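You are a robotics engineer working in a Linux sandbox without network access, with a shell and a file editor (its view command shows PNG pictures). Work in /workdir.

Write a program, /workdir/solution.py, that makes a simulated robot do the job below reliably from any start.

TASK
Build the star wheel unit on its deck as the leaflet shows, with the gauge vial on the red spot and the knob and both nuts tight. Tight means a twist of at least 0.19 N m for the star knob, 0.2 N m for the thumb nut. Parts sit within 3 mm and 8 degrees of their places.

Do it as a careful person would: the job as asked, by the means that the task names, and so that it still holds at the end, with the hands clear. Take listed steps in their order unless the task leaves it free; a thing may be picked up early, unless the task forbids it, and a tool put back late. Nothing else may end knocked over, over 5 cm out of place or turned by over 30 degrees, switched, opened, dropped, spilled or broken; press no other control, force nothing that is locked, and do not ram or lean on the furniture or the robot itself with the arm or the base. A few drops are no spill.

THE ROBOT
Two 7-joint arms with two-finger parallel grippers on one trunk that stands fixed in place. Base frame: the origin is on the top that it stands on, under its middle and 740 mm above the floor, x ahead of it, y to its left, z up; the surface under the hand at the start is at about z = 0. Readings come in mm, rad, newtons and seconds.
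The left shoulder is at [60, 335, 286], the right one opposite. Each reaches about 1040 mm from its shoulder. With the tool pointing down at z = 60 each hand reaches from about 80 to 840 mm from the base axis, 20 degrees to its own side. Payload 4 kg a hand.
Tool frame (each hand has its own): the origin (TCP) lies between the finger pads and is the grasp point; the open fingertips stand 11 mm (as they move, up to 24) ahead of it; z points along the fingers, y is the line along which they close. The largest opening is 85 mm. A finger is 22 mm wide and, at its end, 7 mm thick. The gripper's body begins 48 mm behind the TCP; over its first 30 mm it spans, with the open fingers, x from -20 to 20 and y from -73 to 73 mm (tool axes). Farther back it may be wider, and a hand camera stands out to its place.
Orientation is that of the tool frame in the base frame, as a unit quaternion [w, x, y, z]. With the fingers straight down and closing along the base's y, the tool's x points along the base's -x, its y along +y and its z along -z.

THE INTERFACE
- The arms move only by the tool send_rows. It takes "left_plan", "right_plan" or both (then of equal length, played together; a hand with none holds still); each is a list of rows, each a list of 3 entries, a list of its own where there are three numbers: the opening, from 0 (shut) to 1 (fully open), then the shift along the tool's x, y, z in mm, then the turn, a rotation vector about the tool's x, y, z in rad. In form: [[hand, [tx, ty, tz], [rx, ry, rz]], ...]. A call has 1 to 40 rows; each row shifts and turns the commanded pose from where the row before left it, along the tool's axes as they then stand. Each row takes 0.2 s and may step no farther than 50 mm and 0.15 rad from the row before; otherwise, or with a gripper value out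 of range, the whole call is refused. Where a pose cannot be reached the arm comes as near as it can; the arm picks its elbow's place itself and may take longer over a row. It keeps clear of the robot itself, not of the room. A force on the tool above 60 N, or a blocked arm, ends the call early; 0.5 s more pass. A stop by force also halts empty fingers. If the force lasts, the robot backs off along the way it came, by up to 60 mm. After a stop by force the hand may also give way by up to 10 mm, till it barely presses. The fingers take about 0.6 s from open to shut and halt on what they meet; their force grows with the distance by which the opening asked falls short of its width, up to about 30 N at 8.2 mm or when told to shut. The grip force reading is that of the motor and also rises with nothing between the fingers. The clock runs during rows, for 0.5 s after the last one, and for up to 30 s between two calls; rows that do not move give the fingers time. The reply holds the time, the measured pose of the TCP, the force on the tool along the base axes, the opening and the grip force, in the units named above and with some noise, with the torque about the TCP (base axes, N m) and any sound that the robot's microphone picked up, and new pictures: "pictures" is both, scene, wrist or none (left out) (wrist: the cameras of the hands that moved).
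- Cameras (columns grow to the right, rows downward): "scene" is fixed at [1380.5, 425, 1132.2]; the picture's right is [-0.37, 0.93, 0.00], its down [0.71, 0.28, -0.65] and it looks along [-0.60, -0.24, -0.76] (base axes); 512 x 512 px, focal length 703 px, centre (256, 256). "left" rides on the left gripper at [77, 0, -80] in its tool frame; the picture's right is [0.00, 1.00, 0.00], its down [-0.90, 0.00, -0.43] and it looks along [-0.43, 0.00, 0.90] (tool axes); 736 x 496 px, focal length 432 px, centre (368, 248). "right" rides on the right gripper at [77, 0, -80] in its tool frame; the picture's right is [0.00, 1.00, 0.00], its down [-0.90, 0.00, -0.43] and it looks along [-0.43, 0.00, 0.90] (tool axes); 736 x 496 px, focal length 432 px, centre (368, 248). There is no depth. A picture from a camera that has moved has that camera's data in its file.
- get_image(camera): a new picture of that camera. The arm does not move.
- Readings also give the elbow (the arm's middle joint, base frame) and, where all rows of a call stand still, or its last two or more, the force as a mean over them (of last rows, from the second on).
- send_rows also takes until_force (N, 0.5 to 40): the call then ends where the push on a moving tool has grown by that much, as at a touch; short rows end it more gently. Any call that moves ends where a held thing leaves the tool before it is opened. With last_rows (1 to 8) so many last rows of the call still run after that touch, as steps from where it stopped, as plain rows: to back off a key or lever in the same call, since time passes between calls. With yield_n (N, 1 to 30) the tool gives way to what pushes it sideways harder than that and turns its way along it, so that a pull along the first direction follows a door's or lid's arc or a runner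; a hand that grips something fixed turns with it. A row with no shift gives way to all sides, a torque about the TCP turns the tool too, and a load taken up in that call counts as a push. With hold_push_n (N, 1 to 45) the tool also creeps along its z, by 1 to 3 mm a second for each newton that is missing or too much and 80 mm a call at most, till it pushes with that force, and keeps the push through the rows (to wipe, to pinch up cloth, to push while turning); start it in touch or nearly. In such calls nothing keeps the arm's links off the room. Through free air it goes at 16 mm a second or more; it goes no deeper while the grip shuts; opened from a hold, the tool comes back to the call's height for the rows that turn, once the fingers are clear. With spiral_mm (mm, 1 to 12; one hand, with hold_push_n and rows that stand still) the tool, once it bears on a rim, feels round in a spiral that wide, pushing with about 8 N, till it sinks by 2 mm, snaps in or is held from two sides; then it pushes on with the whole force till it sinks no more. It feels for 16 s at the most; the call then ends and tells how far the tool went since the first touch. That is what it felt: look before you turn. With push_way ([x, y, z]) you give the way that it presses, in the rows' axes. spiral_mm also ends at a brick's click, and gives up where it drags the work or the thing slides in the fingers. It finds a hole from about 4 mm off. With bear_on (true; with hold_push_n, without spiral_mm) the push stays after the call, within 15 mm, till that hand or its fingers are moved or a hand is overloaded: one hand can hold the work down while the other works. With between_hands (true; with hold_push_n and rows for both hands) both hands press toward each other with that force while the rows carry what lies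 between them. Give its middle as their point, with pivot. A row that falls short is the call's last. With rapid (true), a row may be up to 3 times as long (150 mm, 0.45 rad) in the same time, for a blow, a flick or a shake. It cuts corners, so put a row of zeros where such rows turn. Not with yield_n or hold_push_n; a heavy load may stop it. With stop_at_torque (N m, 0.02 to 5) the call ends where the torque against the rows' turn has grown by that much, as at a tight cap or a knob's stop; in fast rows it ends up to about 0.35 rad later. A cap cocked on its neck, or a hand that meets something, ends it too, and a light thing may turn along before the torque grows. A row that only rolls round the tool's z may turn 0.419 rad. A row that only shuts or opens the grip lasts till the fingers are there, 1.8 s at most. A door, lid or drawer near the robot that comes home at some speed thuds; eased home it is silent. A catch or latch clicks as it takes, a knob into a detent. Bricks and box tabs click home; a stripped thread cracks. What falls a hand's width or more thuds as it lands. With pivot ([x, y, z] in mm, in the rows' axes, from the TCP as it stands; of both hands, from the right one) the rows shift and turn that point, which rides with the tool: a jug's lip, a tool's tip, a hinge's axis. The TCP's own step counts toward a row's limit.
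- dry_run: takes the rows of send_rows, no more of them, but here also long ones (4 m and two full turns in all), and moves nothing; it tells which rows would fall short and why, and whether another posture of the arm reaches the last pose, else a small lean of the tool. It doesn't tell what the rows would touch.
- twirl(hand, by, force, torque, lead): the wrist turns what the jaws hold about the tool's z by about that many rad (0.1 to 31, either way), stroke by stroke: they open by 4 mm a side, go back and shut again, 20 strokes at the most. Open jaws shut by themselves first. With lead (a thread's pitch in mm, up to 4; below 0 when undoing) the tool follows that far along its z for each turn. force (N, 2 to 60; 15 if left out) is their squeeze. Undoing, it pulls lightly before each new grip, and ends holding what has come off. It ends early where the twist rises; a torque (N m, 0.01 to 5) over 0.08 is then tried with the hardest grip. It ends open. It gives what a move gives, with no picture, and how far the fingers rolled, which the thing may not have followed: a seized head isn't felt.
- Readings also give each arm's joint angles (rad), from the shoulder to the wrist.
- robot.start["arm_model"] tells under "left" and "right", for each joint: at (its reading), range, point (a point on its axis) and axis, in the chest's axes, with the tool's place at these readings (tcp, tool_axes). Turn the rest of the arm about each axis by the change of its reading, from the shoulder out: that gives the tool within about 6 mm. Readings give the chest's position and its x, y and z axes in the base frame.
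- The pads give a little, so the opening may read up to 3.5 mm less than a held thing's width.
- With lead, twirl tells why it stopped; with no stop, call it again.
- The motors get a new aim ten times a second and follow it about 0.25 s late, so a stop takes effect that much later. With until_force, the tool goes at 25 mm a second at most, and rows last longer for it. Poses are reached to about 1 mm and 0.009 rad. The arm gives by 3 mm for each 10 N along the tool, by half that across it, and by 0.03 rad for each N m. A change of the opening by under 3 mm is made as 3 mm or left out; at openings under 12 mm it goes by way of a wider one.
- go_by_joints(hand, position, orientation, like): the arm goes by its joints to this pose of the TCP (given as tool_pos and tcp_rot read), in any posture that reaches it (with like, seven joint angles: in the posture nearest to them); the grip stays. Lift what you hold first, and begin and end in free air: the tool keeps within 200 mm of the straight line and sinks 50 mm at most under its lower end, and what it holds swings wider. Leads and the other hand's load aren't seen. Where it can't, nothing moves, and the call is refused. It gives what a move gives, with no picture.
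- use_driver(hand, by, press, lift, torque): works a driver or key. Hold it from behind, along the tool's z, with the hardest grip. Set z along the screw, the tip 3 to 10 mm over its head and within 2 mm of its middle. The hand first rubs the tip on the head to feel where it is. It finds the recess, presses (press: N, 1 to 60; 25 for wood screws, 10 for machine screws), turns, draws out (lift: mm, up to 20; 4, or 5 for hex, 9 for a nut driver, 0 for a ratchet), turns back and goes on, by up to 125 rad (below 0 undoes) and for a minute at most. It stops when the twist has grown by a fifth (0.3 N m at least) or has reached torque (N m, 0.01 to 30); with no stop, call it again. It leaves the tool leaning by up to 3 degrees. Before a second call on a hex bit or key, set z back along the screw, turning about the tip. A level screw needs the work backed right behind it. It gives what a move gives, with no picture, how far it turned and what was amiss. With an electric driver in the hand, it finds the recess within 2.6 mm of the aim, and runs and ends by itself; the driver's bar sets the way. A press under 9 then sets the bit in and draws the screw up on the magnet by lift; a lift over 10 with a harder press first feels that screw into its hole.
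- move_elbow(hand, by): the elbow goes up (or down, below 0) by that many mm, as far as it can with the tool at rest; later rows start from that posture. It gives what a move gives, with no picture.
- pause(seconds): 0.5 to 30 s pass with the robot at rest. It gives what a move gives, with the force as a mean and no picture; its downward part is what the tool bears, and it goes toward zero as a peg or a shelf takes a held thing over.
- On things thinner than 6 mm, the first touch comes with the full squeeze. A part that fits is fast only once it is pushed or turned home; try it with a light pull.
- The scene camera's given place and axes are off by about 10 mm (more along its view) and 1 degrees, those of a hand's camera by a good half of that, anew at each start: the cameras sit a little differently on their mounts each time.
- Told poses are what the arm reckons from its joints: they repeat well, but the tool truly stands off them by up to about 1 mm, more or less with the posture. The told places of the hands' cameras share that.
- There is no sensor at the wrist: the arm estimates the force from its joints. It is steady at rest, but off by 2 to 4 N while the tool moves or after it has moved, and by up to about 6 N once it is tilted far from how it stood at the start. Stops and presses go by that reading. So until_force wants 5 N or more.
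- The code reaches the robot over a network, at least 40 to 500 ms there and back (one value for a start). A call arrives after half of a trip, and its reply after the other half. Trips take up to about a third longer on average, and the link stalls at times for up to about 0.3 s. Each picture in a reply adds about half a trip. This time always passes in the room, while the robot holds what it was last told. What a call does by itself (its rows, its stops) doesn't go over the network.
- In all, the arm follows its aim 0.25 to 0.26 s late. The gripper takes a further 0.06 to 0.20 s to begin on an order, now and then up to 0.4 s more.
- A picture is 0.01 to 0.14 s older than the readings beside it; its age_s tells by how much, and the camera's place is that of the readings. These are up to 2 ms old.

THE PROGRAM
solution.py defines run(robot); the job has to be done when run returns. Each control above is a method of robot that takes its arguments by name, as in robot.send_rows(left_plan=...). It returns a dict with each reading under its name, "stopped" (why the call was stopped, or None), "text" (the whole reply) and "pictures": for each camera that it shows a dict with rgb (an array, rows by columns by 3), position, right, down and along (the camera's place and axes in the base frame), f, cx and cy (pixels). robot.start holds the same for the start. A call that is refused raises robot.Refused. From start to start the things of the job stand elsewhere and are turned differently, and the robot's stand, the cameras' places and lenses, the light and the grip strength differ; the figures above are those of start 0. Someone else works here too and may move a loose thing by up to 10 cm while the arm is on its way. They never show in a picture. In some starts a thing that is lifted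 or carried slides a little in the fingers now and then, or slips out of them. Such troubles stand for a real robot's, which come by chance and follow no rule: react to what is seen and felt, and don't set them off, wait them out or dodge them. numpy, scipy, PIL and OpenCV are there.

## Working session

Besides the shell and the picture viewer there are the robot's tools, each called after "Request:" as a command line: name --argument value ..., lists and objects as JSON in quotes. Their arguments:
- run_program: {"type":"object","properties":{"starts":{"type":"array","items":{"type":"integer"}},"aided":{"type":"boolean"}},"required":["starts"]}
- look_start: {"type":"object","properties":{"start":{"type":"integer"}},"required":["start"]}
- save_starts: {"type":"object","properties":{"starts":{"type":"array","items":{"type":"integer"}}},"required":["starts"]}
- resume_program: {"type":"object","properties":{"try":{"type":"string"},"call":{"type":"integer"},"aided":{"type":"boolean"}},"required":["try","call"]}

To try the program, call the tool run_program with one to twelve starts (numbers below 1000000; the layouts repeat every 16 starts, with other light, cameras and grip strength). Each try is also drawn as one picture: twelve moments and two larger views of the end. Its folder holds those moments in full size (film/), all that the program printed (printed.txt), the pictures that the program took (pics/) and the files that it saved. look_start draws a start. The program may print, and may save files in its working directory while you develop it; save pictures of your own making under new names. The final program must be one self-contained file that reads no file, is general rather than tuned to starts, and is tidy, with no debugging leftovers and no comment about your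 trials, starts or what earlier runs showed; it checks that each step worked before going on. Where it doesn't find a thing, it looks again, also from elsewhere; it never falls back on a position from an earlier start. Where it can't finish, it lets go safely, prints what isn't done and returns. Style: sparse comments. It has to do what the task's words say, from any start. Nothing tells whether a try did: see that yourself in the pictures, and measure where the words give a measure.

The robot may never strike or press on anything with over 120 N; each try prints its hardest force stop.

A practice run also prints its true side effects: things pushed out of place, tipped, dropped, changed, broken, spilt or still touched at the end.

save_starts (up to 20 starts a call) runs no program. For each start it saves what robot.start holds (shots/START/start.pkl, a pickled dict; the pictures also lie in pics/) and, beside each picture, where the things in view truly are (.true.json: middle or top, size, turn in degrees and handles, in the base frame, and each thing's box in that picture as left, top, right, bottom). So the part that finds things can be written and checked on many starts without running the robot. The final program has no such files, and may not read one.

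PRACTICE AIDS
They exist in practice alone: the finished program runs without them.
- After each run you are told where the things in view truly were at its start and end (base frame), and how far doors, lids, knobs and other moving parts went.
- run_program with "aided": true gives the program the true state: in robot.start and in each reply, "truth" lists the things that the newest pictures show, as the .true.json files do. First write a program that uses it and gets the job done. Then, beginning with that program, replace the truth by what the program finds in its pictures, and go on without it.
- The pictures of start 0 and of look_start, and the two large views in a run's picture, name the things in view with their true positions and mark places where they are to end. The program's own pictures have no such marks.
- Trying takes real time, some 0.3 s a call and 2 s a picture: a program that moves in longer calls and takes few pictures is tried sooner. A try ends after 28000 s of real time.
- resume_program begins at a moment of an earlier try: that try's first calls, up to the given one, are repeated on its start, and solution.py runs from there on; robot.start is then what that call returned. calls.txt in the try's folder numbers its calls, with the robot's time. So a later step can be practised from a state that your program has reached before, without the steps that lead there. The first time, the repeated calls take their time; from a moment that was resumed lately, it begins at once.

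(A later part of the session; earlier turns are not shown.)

```bash
cd /workdir; ls -la . src dev runs; wc -l src/*.py dev/*.py; cat src/a_base.py
```

```text
.:
total 76
drwxr-xr-x  8 agent agent  4096 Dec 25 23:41 .
drwxr-xr-x 22 root  root   4096 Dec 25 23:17 ..
drwxr-xr-x  2 agent agent  4096 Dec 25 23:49 dev
drwxr-xr-x  2 agent agent  4096 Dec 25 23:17 pics
drwxr-xr-x 10 agent agent  4096 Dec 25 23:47 runs
drwxr-xr-x 18 agent agent  4096 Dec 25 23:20 shots
-rw-r--r--  1 agent agent 43723 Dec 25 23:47 solution.py
drwxr-xr-x  2 agent agent  4096 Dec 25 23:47 src
drwxr-xr-x  3 agent agent  4096 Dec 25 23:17 start0

dev:
total 68
drwxr-xr-x 2 agent agent 4096 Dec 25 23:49 .
drwxr-xr-x 8 agent agent 4096 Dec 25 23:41 ..
-rw-r--r-- 1 agent agent  734 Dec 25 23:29 ba0.py
-rw-r--r-- 1 agent agent 3287 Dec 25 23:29 ba1.py
-rwxr-xr-x 1 agent agent   63 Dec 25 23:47 build.sh
-rw-r--r-- 1 agent agent 1635 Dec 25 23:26 head0.py
-rw-r--r-- 1 agent agent 2629 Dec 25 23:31 head1.py
-rw-r--r-- 1 agent agent  811 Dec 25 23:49 lib.py
-rw-r--r-- 1 agent agent 3922 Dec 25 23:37 meas.py
-rw-r--r-- 1 agent agent 1053 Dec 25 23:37 meas2.py
-rw-r--r-- 1 agent agent  575 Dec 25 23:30 sc.py
-rw-r--r-- 1 agent agent  646 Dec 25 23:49 t1.py
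-rw-r--r-- 1 agent agent  729 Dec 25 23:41 t_deck.py
-rw-r--r-- 1 agent agent 1741 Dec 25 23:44 t_plan.py
-rw-r--r-- 1 agent agent 2819 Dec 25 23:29 v0.py
-rw-r--r-- 1 agent agent  304 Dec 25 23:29 x8.npy
-rw-r--r-- 1 agent agent 2263 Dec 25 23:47 x_collect.py

runs:
total 40
drwxr-xr-x 10 agent agent 4096 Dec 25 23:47 .
drwxr-xr-x  8 agent agent 4096 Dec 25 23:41 ..
drwxr-xr-x  4 agent agent 4096 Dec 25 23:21 002_start8
drwxr-xr-x  4 agent agent 4096 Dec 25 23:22 003_start8
drwxr-xr-x  4 agent agent 4096 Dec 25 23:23 004_start8
drwxr-xr-x  4 agent agent 4096 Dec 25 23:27 005_start8
drwxr-xr-x  4 agent agent 4096 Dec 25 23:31 006_start8
drwxr-xr-x  4 agent agent 4096 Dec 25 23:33 007_start8
drwxr-xr-x  4 agent agent 4096 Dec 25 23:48 008_start0
drwxr-xr-x  4 agent agent 4096 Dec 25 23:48 008_start8

src:
total 60
drwxr-xr-x 2 agent agent  4096 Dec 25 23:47 .
drwxr-xr-x 8 agent agent  4096 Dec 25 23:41 ..
-rw-r--r-- 1 agent agent  8319 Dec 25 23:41 a_base.py
-rw-r--r-- 1 agent agent 12391 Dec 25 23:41 b_view.py
-rw-r--r-- 1 agent agent 16307 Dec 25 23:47 d_arm.py
-rw-r--r-- 1 agent agent  4443 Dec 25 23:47 e_job.py
  228 src/a_base.py
  249 src/b_view.py
  339 src/d_arm.py
  103 src/e_job.py
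   13 dev/ba0.py
   57 dev/ba1.py
   36 dev/head0.py
   43 dev/head1.py
   17 dev/lib.py
   66 dev/meas.py
   18 dev/meas2.py
   13 dev/sc.py
   11 dev/t1.py
   10 dev/t_deck.py
   31 dev/t_plan.py
   59 dev/v0.py
   41 dev/x_collect.py
 1334 total
"""Builds the star wheel unit on its deck, in the order of the leaflet.

Lengths are in mm and angles in rad. Poses are 4 x 4 matrices in the base frame.
"""
from dataclasses import dataclass, field

import cv2
import numpy as np
from scipy.optimize import least_squares
from scipy.spatial.transform import Rotation

PI = np.pi
UP = np.array([0.0, 0.0, 1.0])


class Trouble(Exception):
    """A step that could not be done."""


# ---------------------------------------------------------------- geometry

def wrap(angle, period=2 * PI):
    return (angle + period / 2) % period - period / 2


def rot_z(angle):
    c, s = np.cos(angle), np.sin(angle)
    return np.array([[c, -s, 0], [s, c, 0], [0, 0, 1.0]])


def rot_y(angle):
    c, s = np.cos(angle), np.sin(angle)
    return np.array([[c, 0, s], [0, 1.0, 0], [-s, 0, c]])


def frame(position=(0, 0, 0), rotation=np.eye(3)):
    pose = np.eye(4)
    pose[:3, :3], pose[:3, 3] = rotation, position
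    return pose


def flat(x=0.0, y=0.0, z=0.0, yaw=0.0):
    return frame((x, y, z), rot_z(yaw))


def twist(six):
    return frame(six[:3], Rotation.from_rotvec(six[3:]).as_matrix())


def inverse(pose):
    return frame(-pose[:3, 3] @ pose[:3, :3], pose[:3, :3].T)


def apply(pose, points):
    return np.asarray(points, float) @ pose[:3, :3].T + pose[:3, 3]


def shifted(pose, by):
    return frame(pose[:3, 3] + by, pose[:3, :3])


def yaw_of(pose):
    return np.arctan2(pose[1, 0] - pose[0, 1], pose[0, 0] + pose[1, 1])


def lean_of(pose):
    return np.arccos(np.clip(pose[2, 2], -1, 1))


def apart(a, b):
    return np.hypot(*(a[:2, 3] - b[:2, 3]))


def aim(heading, tilt):
    """Tool axes with the camera toward heading and the fingers leaning that way by tilt."""
    return rot_z(heading) @ rot_y(-tilt) @ np.diag([1.0, -1.0, -1.0])


def heading_and_tilt(pose):
    heading = np.arctan2(pose[0, 1], -pose[1, 1])
    return heading, np.arctan2(pose[:3, 2] @ rot_z(heading)[:, 0], -pose[2, 2])


def polar(radius, angle):
    return np.stack([radius * np.cos(angle), radius * np.sin(angle)], -1)


# ---------------------------------------------------------------- the parts

def arc(radius, start=0.0, end=2 * PI, count=48, centre=(0, 0), sign=1):
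    """A piece of outline, as rows of x, y and the outward normal."""
    angles = start + (np.arange(count) + 0.5) / count * (end - start)
    return np.c_[polar(radius, angles) + centre, polar(sign, angles)]


def segment(a, b, count):
    a, b = np.array(a, float), np.array(b, float)
    normal = (b - a)[::-1] * (1, -1) / np.linalg.norm(b - a)
    return np.c_[a + np.linspace(0.08, 0.92, count)[:, None] * (b - a), np.tile(normal, (count, 1))]


def rectangle(x0, x1, y0, y1, count):
    corners = [(x0, y0), (x1, y0), (x1, y1), (x0, y1)]
    return np.vstack([segment(corners[i - 1], corners[i], count) for i in range(4)])


def star_outline():
    pieces = []
    for a in np.arange(8) * PI / 4:
        pieces += [arc(66, a + 0.27, a + PI / 4 - 0.27, 5),
                   arc(15.65, a + PI - 1.45, a + PI + 1.45, 11, polar(64, a), -1)]
    return np.vstack(pieces)


def guide_outline():
    return np.vstack([arc(120, -0.93, 0.93, 44), arc(79.7, -0.92, 0.92, 32, sign=-1),
                      segment(polar(120, 0.979), polar(80, 0.979), 8),
                      segment(polar(80, -0.979), polar(120, -0.979), 8)])


def knob_outline():
    angles = np.arange(70) * 2 * PI / 70
    points = polar(21.1 + 1.9 * np.cos(7 * angles), angles)
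    normals = (np.roll(points, -1, 0) - np.roll(points, 1, 0))[:, ::-1] * (1, -1)
    return np.c_[points, normals / np.linalg.norm(normals, axis=1, keepdims=True)]


# The deck's frame lies on its top at the shaft, with x toward the red spot.
DECK_TOP = 12.0
SPOT = np.array([64.0, 0.0])
STUDS = polar(104.0, np.radians([44.0, -44.0]))
SHAFT_TOP, STUD_TOP = 88.0, 46.0
DECK_BOX = (-84.4, 134.1, -124.2, 124.2)
DECK_EDGES = rectangle(*DECK_BOX, 30)
SPOT_EDGES = arc(15.25, count=60, centre=SPOT)
LABEL_EDGES = rectangle(-82.1, -65.85, 25.0, 95.05, 10)

# The leaflet's frame lies at the middle of its foot, with x toward the deck.
LEAFLET_HALF, LEAFLET_RUN, LEAFLET_TOP, LEAFLET_DEPTH = 212.0, 154.0, 265.0, 195.0


@dataclass(eq=False)
class Kind:
    name: str
    height: float
    layers: list        # (outline, bottom, top), the most telling one first
    holes: list         # outlines in the top face
    solids: list        # upright cylinders (x, y, radius, bottom, top)
    width: float        # between the fingers
    grip_z: float       # height of the fingertips
    face: np.ndarray    # points on the top of the first layer
    period: float = 0   # turn that repeats the outline; 0 for a round part
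    grip_x: float = 0
    pitch: float = 0    # of its thread


def ring_kind(name, radius, bore, height, grip_z):
    return Kind(name, height, [(arc(radius - 0.2), 0, height)], [arc(bore + 0.5, count=24, sign=-1)],
                [(0, 0, radius, 0, height)], 2 * radius, grip_z, arc((radius + bore + 1) / 2, count=16)[:, :2])


def wheel_kind(name):
    teeth = [(*polar(55, a), 12.5, 0, 10) for a in (np.arange(8) + 0.5) * PI / 4]
    return Kind(name, 22, [(star_outline(), 0, 10), (arc(21.85), 10, 22)],
                [rectangle(-8.3, 8.3, -8.3, 8.3, 6) * (1, 1, -1, -1)],
                [(0, 0, 49, 0, 10), (0, 0, 22, 10, 22), *teeth], 44, 12, arc(41, count=16)[:, :2], PI / 4)


COLLAR = ring_kind("bronze collar", 21, 10.75, 10, 1.5)
SPACER = ring_kind("black spacer", 19, 10.75, 14, 2.5)
DISC = ring_kind("clamp disc", 21, 5.25, 10, 1.8)
SLEEVE = ring_kind("steel sleeve", 10, 5.25, 22, 6)
WHITE = wheel_kind("white star wheel")
BLUE = wheel_kind("blue star wheel")
GUIDE = Kind("curved guide", 12, [(guide_outline(), 0, 12)],
             [arc(5.1, count=12, centre=stud, sign=-1) for stud in STUDS],
             [(*polar(100, a), 21, 0, 12) for a in np.linspace(-0.85, 0.85, 13)],
             40.5, 2, arc(100, -0.65, 0.65, 16)[:, :2], 2 * PI, grip_x=99.6)
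NUT = Kind("thumb nut", 26, [(arc(11.8), 14, 26)], [], [(0, 0, 12.5, 0, 26)], 24.5, 13,
           arc(6, count=16)[:, :2], pitch=1.25)
KNOB = Kind("star knob", 28, [(knob_outline(), 15, 27.3)], [], [(0, 0, 23, 0, 28)], 44, 13,
            arc(11, count=16)[:, :2], 2 * PI / 7, pitch=1.5)
VIAL = Kind("red gauge vial", 77, [(arc(9.8, count=32), 68, 76.5), (arc(14.9), 0.5, 57)], [],
            [(0, 0, 15, 0, 60), (0, 0, 10, 60, 77)], 20, 65, arc(5, count=16)[:, :2])
STOCK = {COLLAR: 1, WHITE: 1, SPACER: 1, BLUE: 1, SLEEVE: 2, GUIDE: 1, NUT: 2, VIAL: 1, DISC: 1, KNOB: 1}


@dataclass(eq=False)
class Part:
    kind: Kind
    pose: np.ndarray
    score: float = 0
    fitted: bool = False

    @property
    def grip_point(self):
        return apply(self.pose, (self.kind.grip_x, 0, 0))

    def cylinders(self):
        solids = np.array(self.kind.solids, float)
        base = apply(self.pose, np.c_[solids[:, :2], np.zeros(len(solids))])
        return np.c_[base[:, :2], solids[:, 2], solids[:, 3:] + base[:, 2:]]


# ---------------------------------------------------------------- the hand's shape

def tip_ahead(opening):
    """How far the fingertips stand ahead of the TCP."""
    return np.sqrt(57.15 ** 2 - (opening / 2 - 5) ** 2) - 36.2


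def hand_spheres(opening):
    """Rows of x, y, z and radius in the tool's frame; the first 24 are the pads."""
    tip, half = tip_ahead(opening), opening / 2
    pad = [(x, half + 3.5, tip - back, 3.5) for x in (-7.5, 0, 7.5) for back in (3.5, 12, 22, 32)]
    finger = [(0, half + 6.5, tip - back, 6.5) for back in (15, 24, 33)]
    finger += [(x, half + out, tip - 48, 9) for x in (-7, 7) for out in (3, 14, 26)]
    for k in (0.33, 0.66, 1):
        z = tip - 50 + k * (-32 - tip)
        finger += [(0, half + 26 + k * (36 - half), z, 10)]
        finger += [(x, half + 3 + k * (10 - half), z, 7) for x in (-12, 12)]
    body = [(x, y, -60, 10) for x in (-8, 8) for y in (-12, 0, 12)]
    body += [(0, -22, -84, 22), (0, 22, -84, 22), (0, 0, -128, 42), (0, 0, -170, 42), (0, 0, -215, 45),
             (0, 0, -260, 48), (0, 0, -310, 55), (82, 0, -103, 24), (50, 0, -120, 12), (62, -24, -160, 27),
             (62, 24, -160, 27), (-44, 0, -98, 19), (-44, 0, -115, 19)]
    mirror = (1, -1, 1, 1)
    return np.vstack([pad, np.multiply(pad, mirror), finger, np.multiply(finger, mirror), body])
```

```bash
cd /workdir; cat src/b_view.py
```

```text
# ---------------------------------------------------------------- pictures

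def camera_pose(picture):
    u, _, v = np.linalg.svd(np.array([picture["right"], picture["down"], picture["along"]]).T)
    return frame(picture["position"], u @ v)


def sample(image, pixels):
    shape = pixels.shape[:-1]
    grid = pixels.reshape(shape[0], -1, 2).astype(np.float32)
    values = cv2.remap(image, grid, None, cv2.INTER_LINEAR, borderMode=cv2.BORDER_REPLICATE)
    return values.reshape(shape + image.shape[2:])


class View:
    def __init__(self, picture, fix=np.eye(4), mount=None, opening=85.0):
        self.image = cv2.GaussianBlur(np.asarray(picture["rgb"], np.float32), (0, 0), 0.6)
        self.f = picture["f"]
        self.centre = np.array([picture["cx"], picture["cy"]]) - 0.5
        self.told = camera_pose(picture)
        self.pose = self.told @ fix
        self.tool = None if mount is None else self.told @ inverse(mount)
        self.opening = opening
        self.open = np.ones(self.image.shape[:2], np.uint8)
        self.unmask()

    @property
    def eye(self):
        return self.pose[:3, 3]

    def unmask(self):
        """Marks all as open to view but the border and the fingers."""
        self.open[:] = 0
        self.open[3:-3, 3:-3] = 1
        if self.tool is not None:
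            tip, half = tip_ahead(self.opening), self.opening / 2
            for side in (-1, 1):
                for wide, inner, outer, front, back in ((11, 0, 7, 0, 40), (8, 5, 13, 7, 45), (17, -10, 36, 36, 60)):
                    box = [(x, side * (half + y), tip - z) for x in (-wide, wide)
                           for y in (inner, outer) for z in (front, back)]
                    self.hide(apply(self.tool, box), 4)

    def hide(self, points, border=0):
        ahead = (points - self.eye) @ self.pose[:3, 2]
        points = points + np.clip(25 - ahead, 0, None)[:, None] * self.pose[:3, 2]
        hull = cv2.convexHull(self.project(points).round().astype(np.int32))
        cv2.fillConvexPoly(self.open, hull, 0)
        if border:
            cv2.polylines(self.open, [hull], True, 0, 2 * border)

    def project(self, points, pose=None):
        pose = self.pose if pose is None else pose
        local = (points - pose[:3, 3]) @ pose[:3, :3]
        return local[..., :2] / np.maximum(local[..., 2:], 1) * self.f + self.centre

    def on_plane(self, pixels, z):
        rays = np.c_[(np.atleast_2d(pixels) - self.centre) / self.f, np.ones(np.size(pixels) // 2)]
        rays = rays @ self.pose[:3, :3].T
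        return self.eye + rays * (z - self.eye[2]) / np.minimum(rays[:, 2:], -1e-3)

    def shows(self, pixels):
        rows, columns = self.open.shape
        return self.open[np.clip(pixels[..., 1], 0, rows - 1).round().astype(int),
                         np.clip(pixels[..., 0], 0, columns - 1).round().astype(int)] > 0

    def plan(self, pose, half, step):
        """The picture as laid onto the x-y plane of pose, and where it is valid."""
        count = int(half / step)
        to_camera = inverse(self.pose) @ pose @ flat(-count * step, -count * step)
        lens = np.array([[self.f, 0, self.centre[0]], [0, self.f, self.centre[1]], [0, 0, 1]])
        warp = lens @ (to_camera[:3, [0, 1, 3]] * (step, step, 1))
        size, flags = (2 * count + 1,) * 2, cv2.WARP_INVERSE_MAP
        image = self.image
        shrink = step * self.f / max(np.linalg.norm(pose[:3, 3] - self.eye), 50)
        if shrink > 1.4:
            image = cv2.GaussianBlur(image, (0, 0), 0.4 * shrink)
        image = cv2.warpPerspective(image, warp, size, flags=flags | cv2.INTER_LINEAR, borderMode=cv2.BORDER_REPLICATE)
        valid = cv2.warpPerspective(self.open, warp, size, flags=flags | cv2.INTER_NEAREST)
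        index = np.arange(size[0])
        valid[warp[2, 0] * index + warp[2, 1] * index[:, None] + warp[2, 2] < 20] = 0
        return image, valid


def direction_field(image, valid):
    """The edges' directions as doubled angles, of length near 1 at any clear edge."""
    image = cv2.GaussianBlur(np.sqrt(image + 10), (0, 0), 0.6)
    gx, gy = cv2.Sobel(image, -1, 1, 0), cv2.Sobel(image, -1, 0, 1)
    total = np.ones((1, 3), np.float32)
    xx, yy, xy = (cv2.transform(a * b, total) for a, b in ((gx, gx), (gy, gy), (gx, gy)))
    grain = np.median((xx + yy)[valid > 0]) if valid.any() else 1.0
    scale = valid / (xx + yy + np.clip(4 * grain, 0.4, 3.0))
    return ((xx - yy) * scale).astype(np.float32), (2 * xy * scale).astype(np.float32)


def match_outline(directions, outline, step, yaws):
    """For each place in a plan, the best agreement with the outline and the yaw that gives it."""
    best = np.full(directions[0].shape, -1, np.float32)
    best_yaw = np.zeros_like(best)
    half = int(np.hypot(*outline[:, :2].T).max() / step) + 2
    for yaw in yaws:
        turn = rot_z(yaw)[:2, :2]
        cells = (outline[:, :2] @ turn.T / step).round().astype(int) + half
        angles = 2 * (np.arctan2(outline[:, 3], outline[:, 2]) + yaw)
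        score = 0
        for part, weights in zip(directions, (np.cos(angles), np.sin(angles))):
            kernel = np.zeros((2 * half + 1,) * 2, np.float32)
            np.add.at(kernel, (cells[:, 1], cells[:, 0]), weights / len(outline))
            score = score + cv2.filter2D(part, -1, kernel, borderType=cv2.BORDER_CONSTANT)
        best_yaw[score > best] = yaw
        best = np.maximum(best, score)
    return best, best_yaw


def best_matches(view, plane, half, step, outline, yaws, count=1, least=0.0, spacing=8):
    """Poses in the plane where the picture shows the outline, the best first, with their scores."""
    margin = np.hypot(*outline[:, :2].T).max()
    score, yaw = match_outline(direction_field(*view.plan(plane, half + margin, step)), outline, step, yaws)
    middle, inner = len(score) // 2, int(half / step)
    window = (slice(middle - inner, middle + inner + 1),) * 2
    score, yaw = score[window].copy(), yaw[window]
    found = []
    while len(found) < count and score.max() > least:
        row, column = np.unravel_index(score.argmax(), score.shape)
        place = flat((column - inner) * step, (row - inner) * step, 0, float(yaw[row, column]))
        found.append((plane @ place, float(score.max())))
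        cv2.circle(score, (int(column), int(row)), int(spacing / step), -1, -1)
    return found


def level_edges(outline, z):
    """Rows of a point and the edge's direction there."""
    zero = np.zeros(len(outline))
    return np.c_[outline[:, :2], zero + z, -outline[:, 3], outline[:, 2], zero]


def find_edges(view, pose, edges, reach):
    """Where the picture has an edge across each model edge: pixels, normals and weights."""
    points = apply(pose, edges[:, :3])
    pixels = view.project(points)
    along = view.project(points + edges[:, 3:] @ pose[:3, :3].T * 0.1) - pixels
    along /= np.linalg.norm(along, axis=1, keepdims=True) + 1e-9
    across = along[:, ::-1] * (1, -1)
    steps = np.arange(-reach - 1.5, reach + 1.51, 0.25)
    line = pixels[:, None] + steps[:, None] * across[:, None]
    profile = np.sqrt(sum(sample(view.image, line + k * along[:, None]) for k in (-1, 0, 1)) / 3 + 10)
    slope = np.linalg.norm(profile[:, 6:] - profile[:, :-6], axis=2)
    steps = steps[3:-3]
    peaks = (slope >= np.roll(slope, 1, 1)) & (slope >= np.roll(slope, -1, 1)) & (np.abs(steps) <= reach)
    rated = slope * peaks * (1 - 0.5 * (steps / reach) ** 2)
    index = rated.argmax(1)
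    strength = (slope * peaks)[np.arange(len(edges)), index]
    near = np.clip(slope - 0.7 * strength[:, None], 0, None) * (np.abs(steps - steps[index, None]) < 0.8)
    found = pixels + across * ((near * steps).sum(1) / (near.sum(1) + 1e-9))[:, None]
    seen = view.shows(pixels) & view.shows(found)
    return found, across, seen * np.clip((strength - 0.15) / 0.5, 0, 1), seen


def blobs(mask, least_area):
    count, labels, stats, centres = cv2.connectedComponentsWithStats(mask.astype(np.uint8))
    return [(centres[i], stats[i, cv2.CC_STAT_AREA]) for i in range(1, count) if stats[i, cv2.CC_STAT_AREA] >= least_area]


def balanced(view):
    """The picture with its colour cast taken out, so that the bench is grey at about 1."""
    pixels = view.image[::4, ::4][view.open[::4, ::4] > 0]
    return view.image / np.maximum(np.median(pixels, 0), 5) if len(pixels) else view.image / 128


def redness(colours):
    return (colours[..., 0] - colours[..., 1:].max(-1)) / (colours.max(-1) + 0.2)


# ---------------------------------------------------------------- deck, leaflet and cameras

def find_deck(view, near=None):
    """The deck's pose from its red spot and its outline, with a score."""
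    best = None, 0.0
    outline = DECK_EDGES - (*SPOT, 0, 0)
    for pixel, area in blobs((redness(balanced(view)) > 0.18) & (view.open > 0), 40):
        spot = view.on_plane(pixel, DECK_TOP)[0]
        size = area * (np.linalg.norm(spot - view.eye) / view.f) ** 2
        if not 250 < size < 1200 or near is not None and np.linalg.norm(spot - apply(near, (*SPOT, 0))) > 50:
            continue
        yaws = np.arange(0, 2 * PI, 0.02) if near is None else yaw_of(near) + np.arange(-0.06, 0.061, 0.01)
        for pose, score in best_matches(view, flat(*spot), 6, 3.0, outline, yaws):
            if score > best[1]:
                best = flat(*spot, yaw_of(pose)) @ flat(*-SPOT), score
    return best


def find_leaflet(views, deck):
    """The leaflet's pose from the outline of its bright, leaning face, with a score."""
    across, up = np.linspace(-0.95, 0.95, 24) * LEAFLET_HALF, np.linspace(0.03, 0.97, 14)
    slope = np.array([-LEAFLET_RUN, 0, LEAFLET_TOP])
    rim = np.vstack([np.c_[0 * across, across, 0 * across]] +
                    [up[:, None] * slope + (0, side * LEAFLET_HALF, 0) for side in (-1, 1)])
    inward = np.vstack([np.tile(slope / np.linalg.norm(slope), (24, 1))] +
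                       [np.tile((0, -side, 0), (14, 1)) for side in (-1, 1)])
    best = None, 0.0
    for view in views:
        light = cv2.GaussianBlur(np.log(view.image.mean(2) + 10), (0, 0), 1.0)
        places = np.mgrid[-380:-90:4, -300:301:6, 0:1].reshape(3, -1).T
        for yaw in np.arange(-0.15, 0.151, 0.025):
            inner, outer = (view.project(apply(deck, places[:, None] + (rim + k * inward) @ rot_z(yaw).T - DECK_TOP * UP))
                            for k in (5, -5))
            step = np.clip(sample(light, inner) - sample(light, outer), -0.2, 0.35) * view.shows(outer) * view.shows(inner)
            score = step.mean(1) / 0.35
            if score.max() > best[1]:
                best = deck @ flat(*places[score.argmax(), :2], -DECK_TOP, yaw), score.max()
    return best


def calibrate(views, sightings):
    """The camera's true seat on its hand and the deck's pose, from views of the deck."""
    edges = np.vstack([level_edges(DECK_EDGES, -0.95), level_edges(SPOT_EDGES, 0), level_edges(LABEL_EDGES, 0)])
    corners = np.array([(*SPOT, 0), (0, 60, 0), (0, -60, 0)])
    first = sightings[0][1]

    def unpack(x):
        return twist(x[:6] * (1, 1, 1, 0.005, 0.005, 0.005)), first @ flat(*x[6:9], x[9] * 0.005)

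    def solve(errors, x):
        def total(x):
            priors = np.r_[x[:6] / 15, (unpack(x)[1][2, 3] - DECK_TOP) / 1.5]
            return np.r_[errors(*unpack(x)), priors]
        return least_squares(total, x, loss="soft_l1", f_scale=0.4).x

    marks = [(view, view.project(apply(pose, corners))) for view, pose in sightings]
    x = solve(lambda fix, deck: np.concatenate([
        ((view.project(apply(deck, corners), view.told @ fix) - pixels) * ((1,), (0.3,), (0.3,))).ravel()
        for view, pixels in marks]), np.zeros(10))
    for reach in (7, 4, 2.5, 2):
        fix, deck = unpack(x)
        found = []
        for view in views:
            view.pose = view.told @ fix
            view.unmask()
            found.append((view, *find_edges(view, deck, edges, reach)))

        def errors(fix, deck):
            points = apply(deck, edges[:, :3])
            return np.concatenate([((view.project(points, view.told @ fix) - pixels) * across).sum(1) * weight
                                   for view, pixels, across, weight, _ in found])
        x = solve(errors, x)
    clear = np.concatenate([item[3] for item in found]) > 0.5
    agreeing = np.abs(errors(*unpack(x))[clear]) < 0.8
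    return *unpack(x), agreeing.sum() / max(sum(item[4].sum() for item in found), 300)
```

```bash
cd /workdir; cat src/d_arm.py; cat src/e_job.py
```

```text
# ---------------------------------------------------------------- the arms

UPPER_ARM, FOREARM, WRIST_TO_TCP = 420.8, 314.4, 309.5
FULL_OPENING = 85.0


def between(start, goal, step, turn=0.13):
    """Poses along the straight way from start (left out) to goal."""
    spin = Rotation.from_matrix(start[:3, :3].T @ goal[:3, :3]).as_rotvec()
    way = goal[:3, 3] - start[:3, 3]
    count = int(max(1, np.ceil(np.linalg.norm(way) / step), np.ceil(np.linalg.norm(spin) / turn)))
    return [frame(start[:3, 3] + way * k, start[:3, :3] @ Rotation.from_rotvec(spin * k).as_matrix())
            for k in np.arange(1, count + 1) / count]


class Arm:
    def __init__(self, robot, side):
        self.robot, self.side = robot, side
        self.sign = 1 if side == "left" else -1
        self.shoulder = np.array(robot.start["chest position"]) + (*robot.start["arm_model"][side]["point"][0][:2], 0)
        self.grip = FULL_OPENING
        self.take(robot.start)
        self.goal = self.pose
        self.mount = inverse(self.pose) @ camera_pose(robot.start["pictures"][side])
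        self.fix = np.eye(4)
        self.deck = None

    def take(self, reply):
        self.reply = reply
        w, x, y, z = reply[self.side + "_tcp_rot"]
        self.pose = frame(reply[self.side + "_tool_pos"], Rotation.from_quat([x, y, z, w]).as_matrix())
        self.opening = reply[self.side + "_opening"]
        self.force = np.array(reply.get(self.side + "_mean force", reply[self.side + "_ft_force"]))
        self.joints = np.array(reply[self.side + "_joint angles"])
        return reply

    def bearing(self, point):
        return np.arctan2(*(point[:2] - self.shoulder[:2])[::-1])

    def posture(self, pose):
        """Joint angles with the elbow on top, how well they keep off their limits, the elbow and the wrist."""
        wrist = pose[:3, 3] - WRIST_TO_TCP * pose[:3, 2]
        way = wrist - self.shoulder
        length, bearing = np.linalg.norm(way), self.bearing(wrist)
        bend = np.arccos(np.clip((length ** 2 - UPPER_ARM ** 2 - FOREARM ** 2) / (2 * UPPER_ARM * FOREARM), -1, 1))
        lean = np.arccos(way[2] / length) - np.arctan2(FOREARM * np.sin(bend), UPPER_ARM + FOREARM * np.cos(bend))
        rest = (rot_z(bearing) @ rot_y(lean + bend)).T @ pose[:3, :3] @ rot_z(PI)
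        swing, nod = np.arctan2(rest[1, 2], rest[0, 2]), np.arccos(np.clip(rest[2, 2], -1, 1))
        roll = np.arctan2(rest[2, 1], -rest[2, 0])
        joints = np.array([-bearing * self.sign, lean, 0, bend, swing * self.sign, nod, roll * self.sign])
        slack = min(lean - 0.02, (724 - length) / 100, 2.44 - bend, 2.0 - abs(swing), nod - 0.18, 1.95 - nod,
                    2.6 - abs(roll), 2.2 - abs(bearing))
        return joints, slack, self.shoulder + rot_z(bearing) @ rot_y(lean) @ UP * UPPER_ARM, wrist

    def link_spheres(self, elbow, wrist):
        along = np.linspace(0, 1, 7)[:, None]
        centres = np.vstack([wrist + along[1:] * (elbow - wrist), elbow + along[1:-2] * (self.shoulder - elbow)])
        return np.c_[centres, np.full(len(centres), 52.0)]

    def follow(self, poses, **options):
        """Sends the poses as rows, and tells whether they all ran."""
        for first in range(0, len(poses), 40):
            rows = []
            for pose in poses[first:first + 40]:
                step = inverse(self.goal) @ pose
                rows.append([float(np.clip(self.grip / FULL_OPENING, 0, 1)), step[:3, 3].tolist(),
                             Rotation.from_matrix(step[:3, :3]).as_rotvec().tolist()])
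                self.goal = pose
            reply = self.take(self.robot.send_rows(**{self.side + "_plan": rows}, **options))
            if reply["stopped"] or np.linalg.norm(self.pose[:3, 3] - self.goal[:3, 3]) > 4:
                self.goal = self.pose
                return False
        return True

    def move(self, goal, step=25, **options):
        return self.follow(between(self.goal, goal, step), **options)

    def settle(self, goal, step=25):
        """Moves to goal and takes out what the arm falls short by."""
        arrived = self.move(goal, step)
        for _ in range(3):
            miss = inverse(self.pose) @ goal
            if np.linalg.norm(miss[:3, 3]) < 0.45 and Rotation.from_matrix(miss[:3, :3]).magnitude() < 0.006:
                break
            self.goal = self.pose
            arrived = self.move(goal)
        return arrived

        self.grip = opening
        self.follow([self.goal])

    def rest(self, seconds=0.5):
        self.take(self.robot.pause(seconds=seconds))

    def look(self):
        picture = self.robot.get_image(camera=self.side)["pictures"][self.side]
        return View(picture, self.fix, self.mount, self.opening)


class Room:
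    """What is known to stand around, and ways through it."""

    def __init__(self, arms):
        self.arms = arms
        self.deck = self.leaflet = None
        self.parts = []

    def cylinders(self, leave_out, wary):
        rows = [(0, 0, 75, 0, 900), (-60, 0, 90, 0, 900)] + [(*arm.shoulder[:2], 52, 0, 340) for arm in self.arms]
        if self.deck is not None:
            shaft = self.deck[:2, 3]
            rows += [(*shaft, 11, 0, DECK_TOP + 66), (*shaft, 5, 0, DECK_TOP + SHAFT_TOP)]
            rows += [(*apply(self.deck, (*stud, 0))[:2], 5, 0, DECK_TOP + STUD_TOP) for stud in STUDS]
        for part in self.parts:
            if part not in leave_out:
                rows += list(part.cylinders())
                if wary and part.kind is VIAL and not part.fitted:
                    rows.append((*part.pose[:2, 3], 115, 0, VIAL.height))
        return np.array(rows, float)

    def wall(self):
        """The wall's least distance behind the leaflet's foot: all that stands on the bench is before it."""
        to_leaflet = inverse(self.leaflet)
        return max([LEAFLET_DEPTH + 30] + [115 - apply(to_leaflet, arm.shoulder)[0] for arm in self.arms])

    def gaps(self, spheres, arm, leave_out=(), wary=False):
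        """For each sphere, the distance to the nearest thing above the bench."""
        centres, radii = spheres[:, :3], spheres[:, 3]
        posts = self.cylinders(leave_out, wary)
        out = np.hypot(centres[:, :1] - posts[:, 0], centres[:, 1:2] - posts[:, 1]) - posts[:, 2]
        over = np.maximum(centres[:, 2:] - posts[:, 4], posts[:, 3] - centres[:, 2:])
        gaps = [(np.hypot(np.maximum(out, 0), np.maximum(over, 0)) + np.minimum(np.maximum(out, over), 0)).min(1)]
        if self.deck is not None:
            x, y, z = apply(inverse(self.deck), centres).T
            out = [np.maximum(DECK_BOX[0] - x, x - DECK_BOX[1]), np.abs(y) - DECK_BOX[3], z]
            gaps.append(np.linalg.norm(np.maximum(out, 0), axis=0))
        if self.leaflet is not None:
            x, y, z = apply(inverse(self.leaflet), centres).T
            face = (x * LEAFLET_TOP + z * LEAFLET_RUN) / np.hypot(LEAFLET_TOP, LEAFLET_RUN)
            out = [np.maximum(face, z - LEAFLET_TOP), np.abs(y) - LEAFLET_HALF]
            gaps += [np.linalg.norm(np.maximum(out, 0), axis=0) - 6, x + self.wall()]
        for other in self.arms:
            if other is not arm:
                hand = hand_spheres(FULL_OPENING)[::3]
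                body = np.vstack([np.c_[apply(other.pose, hand[:, :3]), hand[:, 3] + 25],
                                  other.link_spheres(*other.posture(other.pose)[2:])])
                gaps.append((np.linalg.norm(centres[:, None] - body[:, :3], axis=2) - body[:, 3] - 20).min(1))
        return np.min(gaps, 0) - radii

    def clearance(self, arm, poses, shape, leave_out=(), wary=False, floor=False):
        """The least gap round the arm and its shape at these poses; far below 0 where one is out of reach."""
        spheres = []
        for pose in poses:
            _, slack, elbow, wrist = arm.posture(pose)
            if slack < 0:
                return -1000.0
            spheres += [np.c_[apply(pose, shape[:, :3]), shape[:, 3]], arm.link_spheres(elbow, wrist)]
        spheres = np.vstack(spheres)
        gap = self.gaps(spheres, arm, leave_out, wary).min()
        return min(gap, (spheres[:, 2] - spheres[:, 3]).min() - 30) if floor else gap

    def route(self, arm, start, goal, shape, leave_out=()):
        """Legs of a clear way from start to goal: up, round the shoulder, and down. None if there is none."""
        def cylindrical(pose):
            heading, tilt = heading_and_tilt(pose)
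            bearing = arm.bearing(pose[:3, 3])
            return np.array([bearing, np.hypot(*(pose[:2, 3] - arm.shoulder[:2])), pose[2, 3], wrap(heading - bearing), tilt])

        def cartesian(bearing, radius, z, turn, tilt):
            return frame((*(arm.shoulder[:2] + polar(radius, bearing)), z), aim(bearing + turn, tilt))

        def swing(a, b, bow):
            one, two = cylindrical(a), cylindrical(b)
            spans = np.abs(two - one) * (max(one[1], two[1]), 1, 1, 200, 200)
            count = int(np.hypot(np.linalg.norm(spans), 2 * bow) / 28) + 1
            return [cartesian(*(one + k * (two - one) + (0, bow * np.sin(PI * k), 0, 0, 0)))
                    for k in np.arange(1, count) / count] + [b]

        ends = min(self.clearance(arm, [pose], shape, leave_out, floor=True) for pose in (start, goal))
        needed = np.clip(ends - 1, 2, 14)
        for wary in (True, False):
            for bow in (0, -70, 70, -150):
                for height in (0, *range(60, 200, 15), *range(200, 460, 40)):
                    if 0 < height <= min(start[2, 3], goal[2, 3]):
                        continue
                    a, b = (shifted(pose, UP * max(0, height - pose[2, 3])) for pose in (start, goal))
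                    across = swing(a, b, bow)
                    legs = [between(start, a, 30), across, between(b, goal, 25)]
                    if (self.clearance(arm, across, shape, leave_out, wary, floor=True) >= needed
                            and self.clearance(arm, legs[0][1:] + legs[2][:-1] + [a], shape, leave_out) >= min(needed, 4)):
                        return legs
        return None

    def viewpoint(self, arm, target, distance, turns=(0, 0.5, -0.5, 1, -1, 1.6, -1.6), tilts=(0.45, 0.25, 0.65, 0, 0.85, -0.2)):
        """A clear pose of the tool from which its camera looks at target; None if there is none."""
        shape = hand_spheres(FULL_OPENING)
        for tilt in tilts:
            for turn in turns:
                axes = frame(rotation=aim(arm.bearing(target) + turn, tilt))
                camera = axes @ arm.mount
                pose = shifted(axes, target - distance * camera[:3, 2] - camera[:3, 3])
                if self.clearance(arm, [pose], shape, floor=True) > 20:
                    return pose
        return None


# ---------------------------------------------------------------- grasps

TILTS = (0, 0.26, -0.26, 0.5, -0.5, 0.7, 0.85, 0.97, 1.08)


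def grasp_pose(kind, point, heading, tilt):
    """The tool's pose for holding a part whose grip point stands at point."""
    axes = aim(heading, tilt)
    side = 1 if tilt >= 0 else -1
    corner = axes @ (-11 * side, 0, tip_ahead(kind.width))
    inward = rot_z(heading)[:, 0] * side * 11 * max(0, 1 - abs(tilt) / 0.6)
    return frame(point + UP * kind.grip_z - inward - corner, axes)


def load_spheres(kind, held):
    """Points over the underside and round the top of a part in the hand, as spheres."""
    points = []
    for x, y, radius, bottom, top in kind.solids:
        for r in np.arange(radius, 0, -14):
            rim = arc(r, count=max(4, int(r / 2.5)), centre=(x, y))[:, :2]
            points += [np.c_[rim, np.full(len(rim), z)] for z in ((bottom, top) if r == radius else (bottom,))]
    points = apply(held, np.vstack(points))
    return np.c_[points, np.zeros(len(points))]


@dataclass
class Seat:
    """Where a part belongs, in the deck's frame, and the height from which it is lowered there."""
    kind: Kind
    pose: np.ndarray
    entry: float


def seats_in_order():
    def on_shaft(kind, z):
        return [Seat(kind, flat(z=z), SHAFT_TOP)]

    def on_studs(kind, z):
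        return [Seat(kind, flat(*stud, z), STUD_TOP) for stud in STUDS]

    return [on_shaft(COLLAR, 0), on_shaft(WHITE, 10), on_shaft(SPACER, 32), on_shaft(BLUE, 46), on_studs(SLEEVE, 0),
            [Seat(GUIDE, flat(z=22), STUD_TOP)], on_studs(NUT, 34), [Seat(VIAL, flat(*SPOT), 56)],
            on_shaft(DISC, 68), on_shaft(KNOB, 78)]


@dataclass
class Plan:
    arm: Arm
    part: Part
    heading: float
    tilt: float
    target: np.ndarray      # the part's pose when it is let go
    cost: float


class Planner:
    """Chooses the hand and the grasp that take a part to a place."""

    def __init__(self, room):
        self.room = room

    @staticmethod
    def hover(kind, grasp):
        return shifted(grasp, UP * (kind.height - kind.grip_z + 22))

    @staticmethod
    def lift(kind):
        return 45.0 if kind is not VIAL else 35.0

    def strain(self, arm, poses, openings, leave_out, least, ample):
        """How unwelcome these poses are, by their gaps and joint limits; infinite if they won't do."""
        slack = min(arm.posture(pose)[1] for pose in poses)
        if slack < 0:
            return np.inf
        shape = np.vstack([hand_spheres(opening) for opening in openings])
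        low = apply(poses[0], shape[:, :3])[:, 2] - shape[:, 3]
        if low[shape[:, 3] > 8].min() < 10:
            return np.inf
        gap = self.room.clearance(arm, poses, shape, leave_out)
        if gap < least:
            return np.inf
        return 2 * max(0, 1 - gap / ample) + 3 * max(0, 0.25 - slack) + 0.1 * arm.posture(poses[0])[0][6] ** 2

    def pick_strain(self, arm, part, heading, tilt):
        kind = part.kind
        grasp = grasp_pose(kind, part.grip_point, heading, tilt)
        poses = [grasp, self.hover(kind, grasp), shifted(grasp, UP * self.lift(kind))]
        return self.strain(arm, poses, [kind.width + 16], [part], 1.0, 14) + max(1.6 * tilt, -3.5 * tilt)

    def place_strain(self, arm, part, grasp, target, rise, ample):
        """As pick_strain, for letting go at target; the pads may come close to what the part rests on."""
        kind = part.kind
        release = target @ inverse(part.pose) @ grasp
        poses = [shifted(release, UP * z) for z in (3, 3 + rise / 2, rise + 12)]
        if kind.pitch:
            poses += [poses[0] @ flat(yaw=turn) for turn in (-0.8, 0.8)]
        return self.strain(arm, poses, [kind.width + 7], [part], 1.0, ample)

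    def grasps(self, arm, part, tilts):
        bearing = arm.bearing(part.grip_point)
        if part.kind is GUIDE:
            headings = yaw_of(part.pose) + np.array([0.5, -0.5]) * PI
        elif part.kind is KNOB:
            headings = yaw_of(part.pose) + (np.arange(14) + 0.0) * PI / 7
        else:
            headings = bearing + np.arange(-9, 10) * PI / 12
        found = [(self.pick_strain(arm, part, heading, tilt), heading, tilt) for tilt in tilts for heading in headings]
        return sorted(item for item in found if np.isfinite(item[0]))

    def direct(self, part, seat, arms=None):
        """The best plan that takes the part straight to its seat, or None."""
        kind, best = part.kind, None
        turns = {GUIDE: 1, WHITE: 4, BLUE: 4}.get(kind)
        tilts = (0,) if kind.pitch else TILTS[:3] if kind is GUIDE else TILTS
        for arm in arms or self.room.arms:
            home, known = arm.deck @ seat.pose, {}
            for strain, heading, tilt in self.grasps(arm, part, tilts):
                if best and strain >= best.cost:
                    break
                grasp = grasp_pose(kind, part.grip_point, heading, tilt)
                turned = heading - yaw_of(part.pose)
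                for k in range(turns or 24):
                    target = home @ flat(yaw=k * 2 * PI / turns if turns else k * PI / 12 - turned)
                    key = (k, tilt, heading if turns else 0)
                    if key not in known:
                        known[key] = self.place_strain(arm, part, grasp, target, seat.entry - seat.pose[2, 3], 5)
                    cost = strain + known[key]
                    if cost < (best.cost if best else np.inf):
                        best = Plan(arm, part, heading, tilt, target, cost)
        return best


# ---------------------------------------------------------------- the job

CALIBRATION_VIEWS = ((0, 0.45, 330), (-0.8, 0.6, 270), (-1.5, 0, 245), (0, -0.15, 240), (1.5, 0, 245), (0.8, 0.6, 270))
SURVEY = ((130, 330), (-130, 330), (20, 40), (130, -280), (-90, -280))


class Job:
    def __init__(self, robot):
        self.robot = robot
        self.arms = [Arm(robot, "left"), Arm(robot, "right")]
        self.room = Room(self.arms)
        self.planner = Planner(self.room)
        self.active = None

    # ------------------------------------------------ getting about

    def travel(self, arm, goal, load=None, leave_out=()):
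        shape = hand_spheres(arm.opening) if load is None else np.vstack([hand_spheres(arm.opening), load])
        for _ in range(3):
            legs = self.room.route(arm, arm.goal, goal, shape, leave_out)
            if legs is None:
                raise Trouble("no clear way for the %s hand" % arm.side)
            poses = []
            for leg in legs:
                if not np.allclose(leg[-1], poses[-1] if poses else arm.goal):
                    poses += leg + leg[-1:]
            if arm.follow(poses or [goal]):
                return
        raise Trouble("the %s hand was stopped on its way" % arm.side)

    @staticmethod
    def parking(arm):
        return frame(arm.shoulder + (470, 0, 165), aim(0, 0.3))

    def use(self, arm):
        """Parks the other hand."""
        if self.active not in (None, arm):
            self.travel(self.active, self.parking(self.active))
        self.active = arm

    def unfold(self):
        for arm in self.arms:
            high = shifted(arm.goal, UP * max(0, 350 - arm.goal[2, 3]))
            arm.move(high)
            turn = wrap(heading_and_tilt(high)[0] - arm.bearing(high[:3, 3]))
            arm.follow([high @ flat(yaw=turn * k) for k in np.linspace(0.1, 1, 10)])
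            arm.move(self.parking(arm), 40)

    def look_at(self, target, distance, arms=None, **choice):
        for arm in arms or sorted(self.arms, key=lambda arm: np.linalg.norm(target - arm.shoulder) - 120 * (arm is self.active)):
            self.use(arm)
            pose = self.room.viewpoint(arm, target, distance, **choice)
            if pose is not None:
                try:
                    self.travel(arm, pose)
                except Trouble:
                    continue
                return arm.look()
        return None

    # ------------------------------------------------ finding the way round the bench

    def find_bench(self):
        views = [View(self.robot.start["pictures"]["scene"])]
        self.unfold()
        views += [arm.look() for arm in self.arms]
        views.append(View(self.robot.get_image(camera="scene")["pictures"]["scene"]))
        deck, score = max((find_deck(view) for view in views), key=lambda found: found[1])
        for arm in self.arms:
            if score < 0.55:
                arm.move(frame(arm.shoulder + (380, -180 * arm.sign, 70), aim(-0.4 * arm.sign, 0.4)), 40)
                views.append(arm.look())
                deck, score = find_deck(views[-1])
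                arm.move(self.parking(arm), 40)
        if score < 0.55:
            raise Trouble("the deck was not found")
        self.room.deck = deck
        self.room.leaflet, score = find_leaflet(views, deck)
        if score < 0.4:
            raise Trouble("the leaflet was not found")

    def calibrate(self, arm):
        views, sightings = [], []
        for lift in (0, 50):
            for turn, tilt, distance in CALIBRATION_VIEWS:
                target = apply(self.room.deck, (25, 0, 0))
                view = self.look_at(target, distance + lift, [arm], turns=(turn, 0.7 * turn), tilts=(tilt, tilt + 0.2, tilt - 0.2))
                if view is not None:
                    views.append(view)
                    deck, score = find_deck(view, self.room.deck)
                    if score > 0.35:
                        sightings.append((view, deck))
                        if arm is self.arms[0] and len(sightings) == 1:
                            self.room.deck = deck
            if len(sightings) >= 4:
                fix, deck, agreement = calibrate(views, sightings)
                if agreement > 0.55:
                    arm.fix, arm.deck = fix, deck
                    self.room.deck = deck
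                    return
        raise Trouble("the %s camera could not be set against the deck" % arm.side)
```

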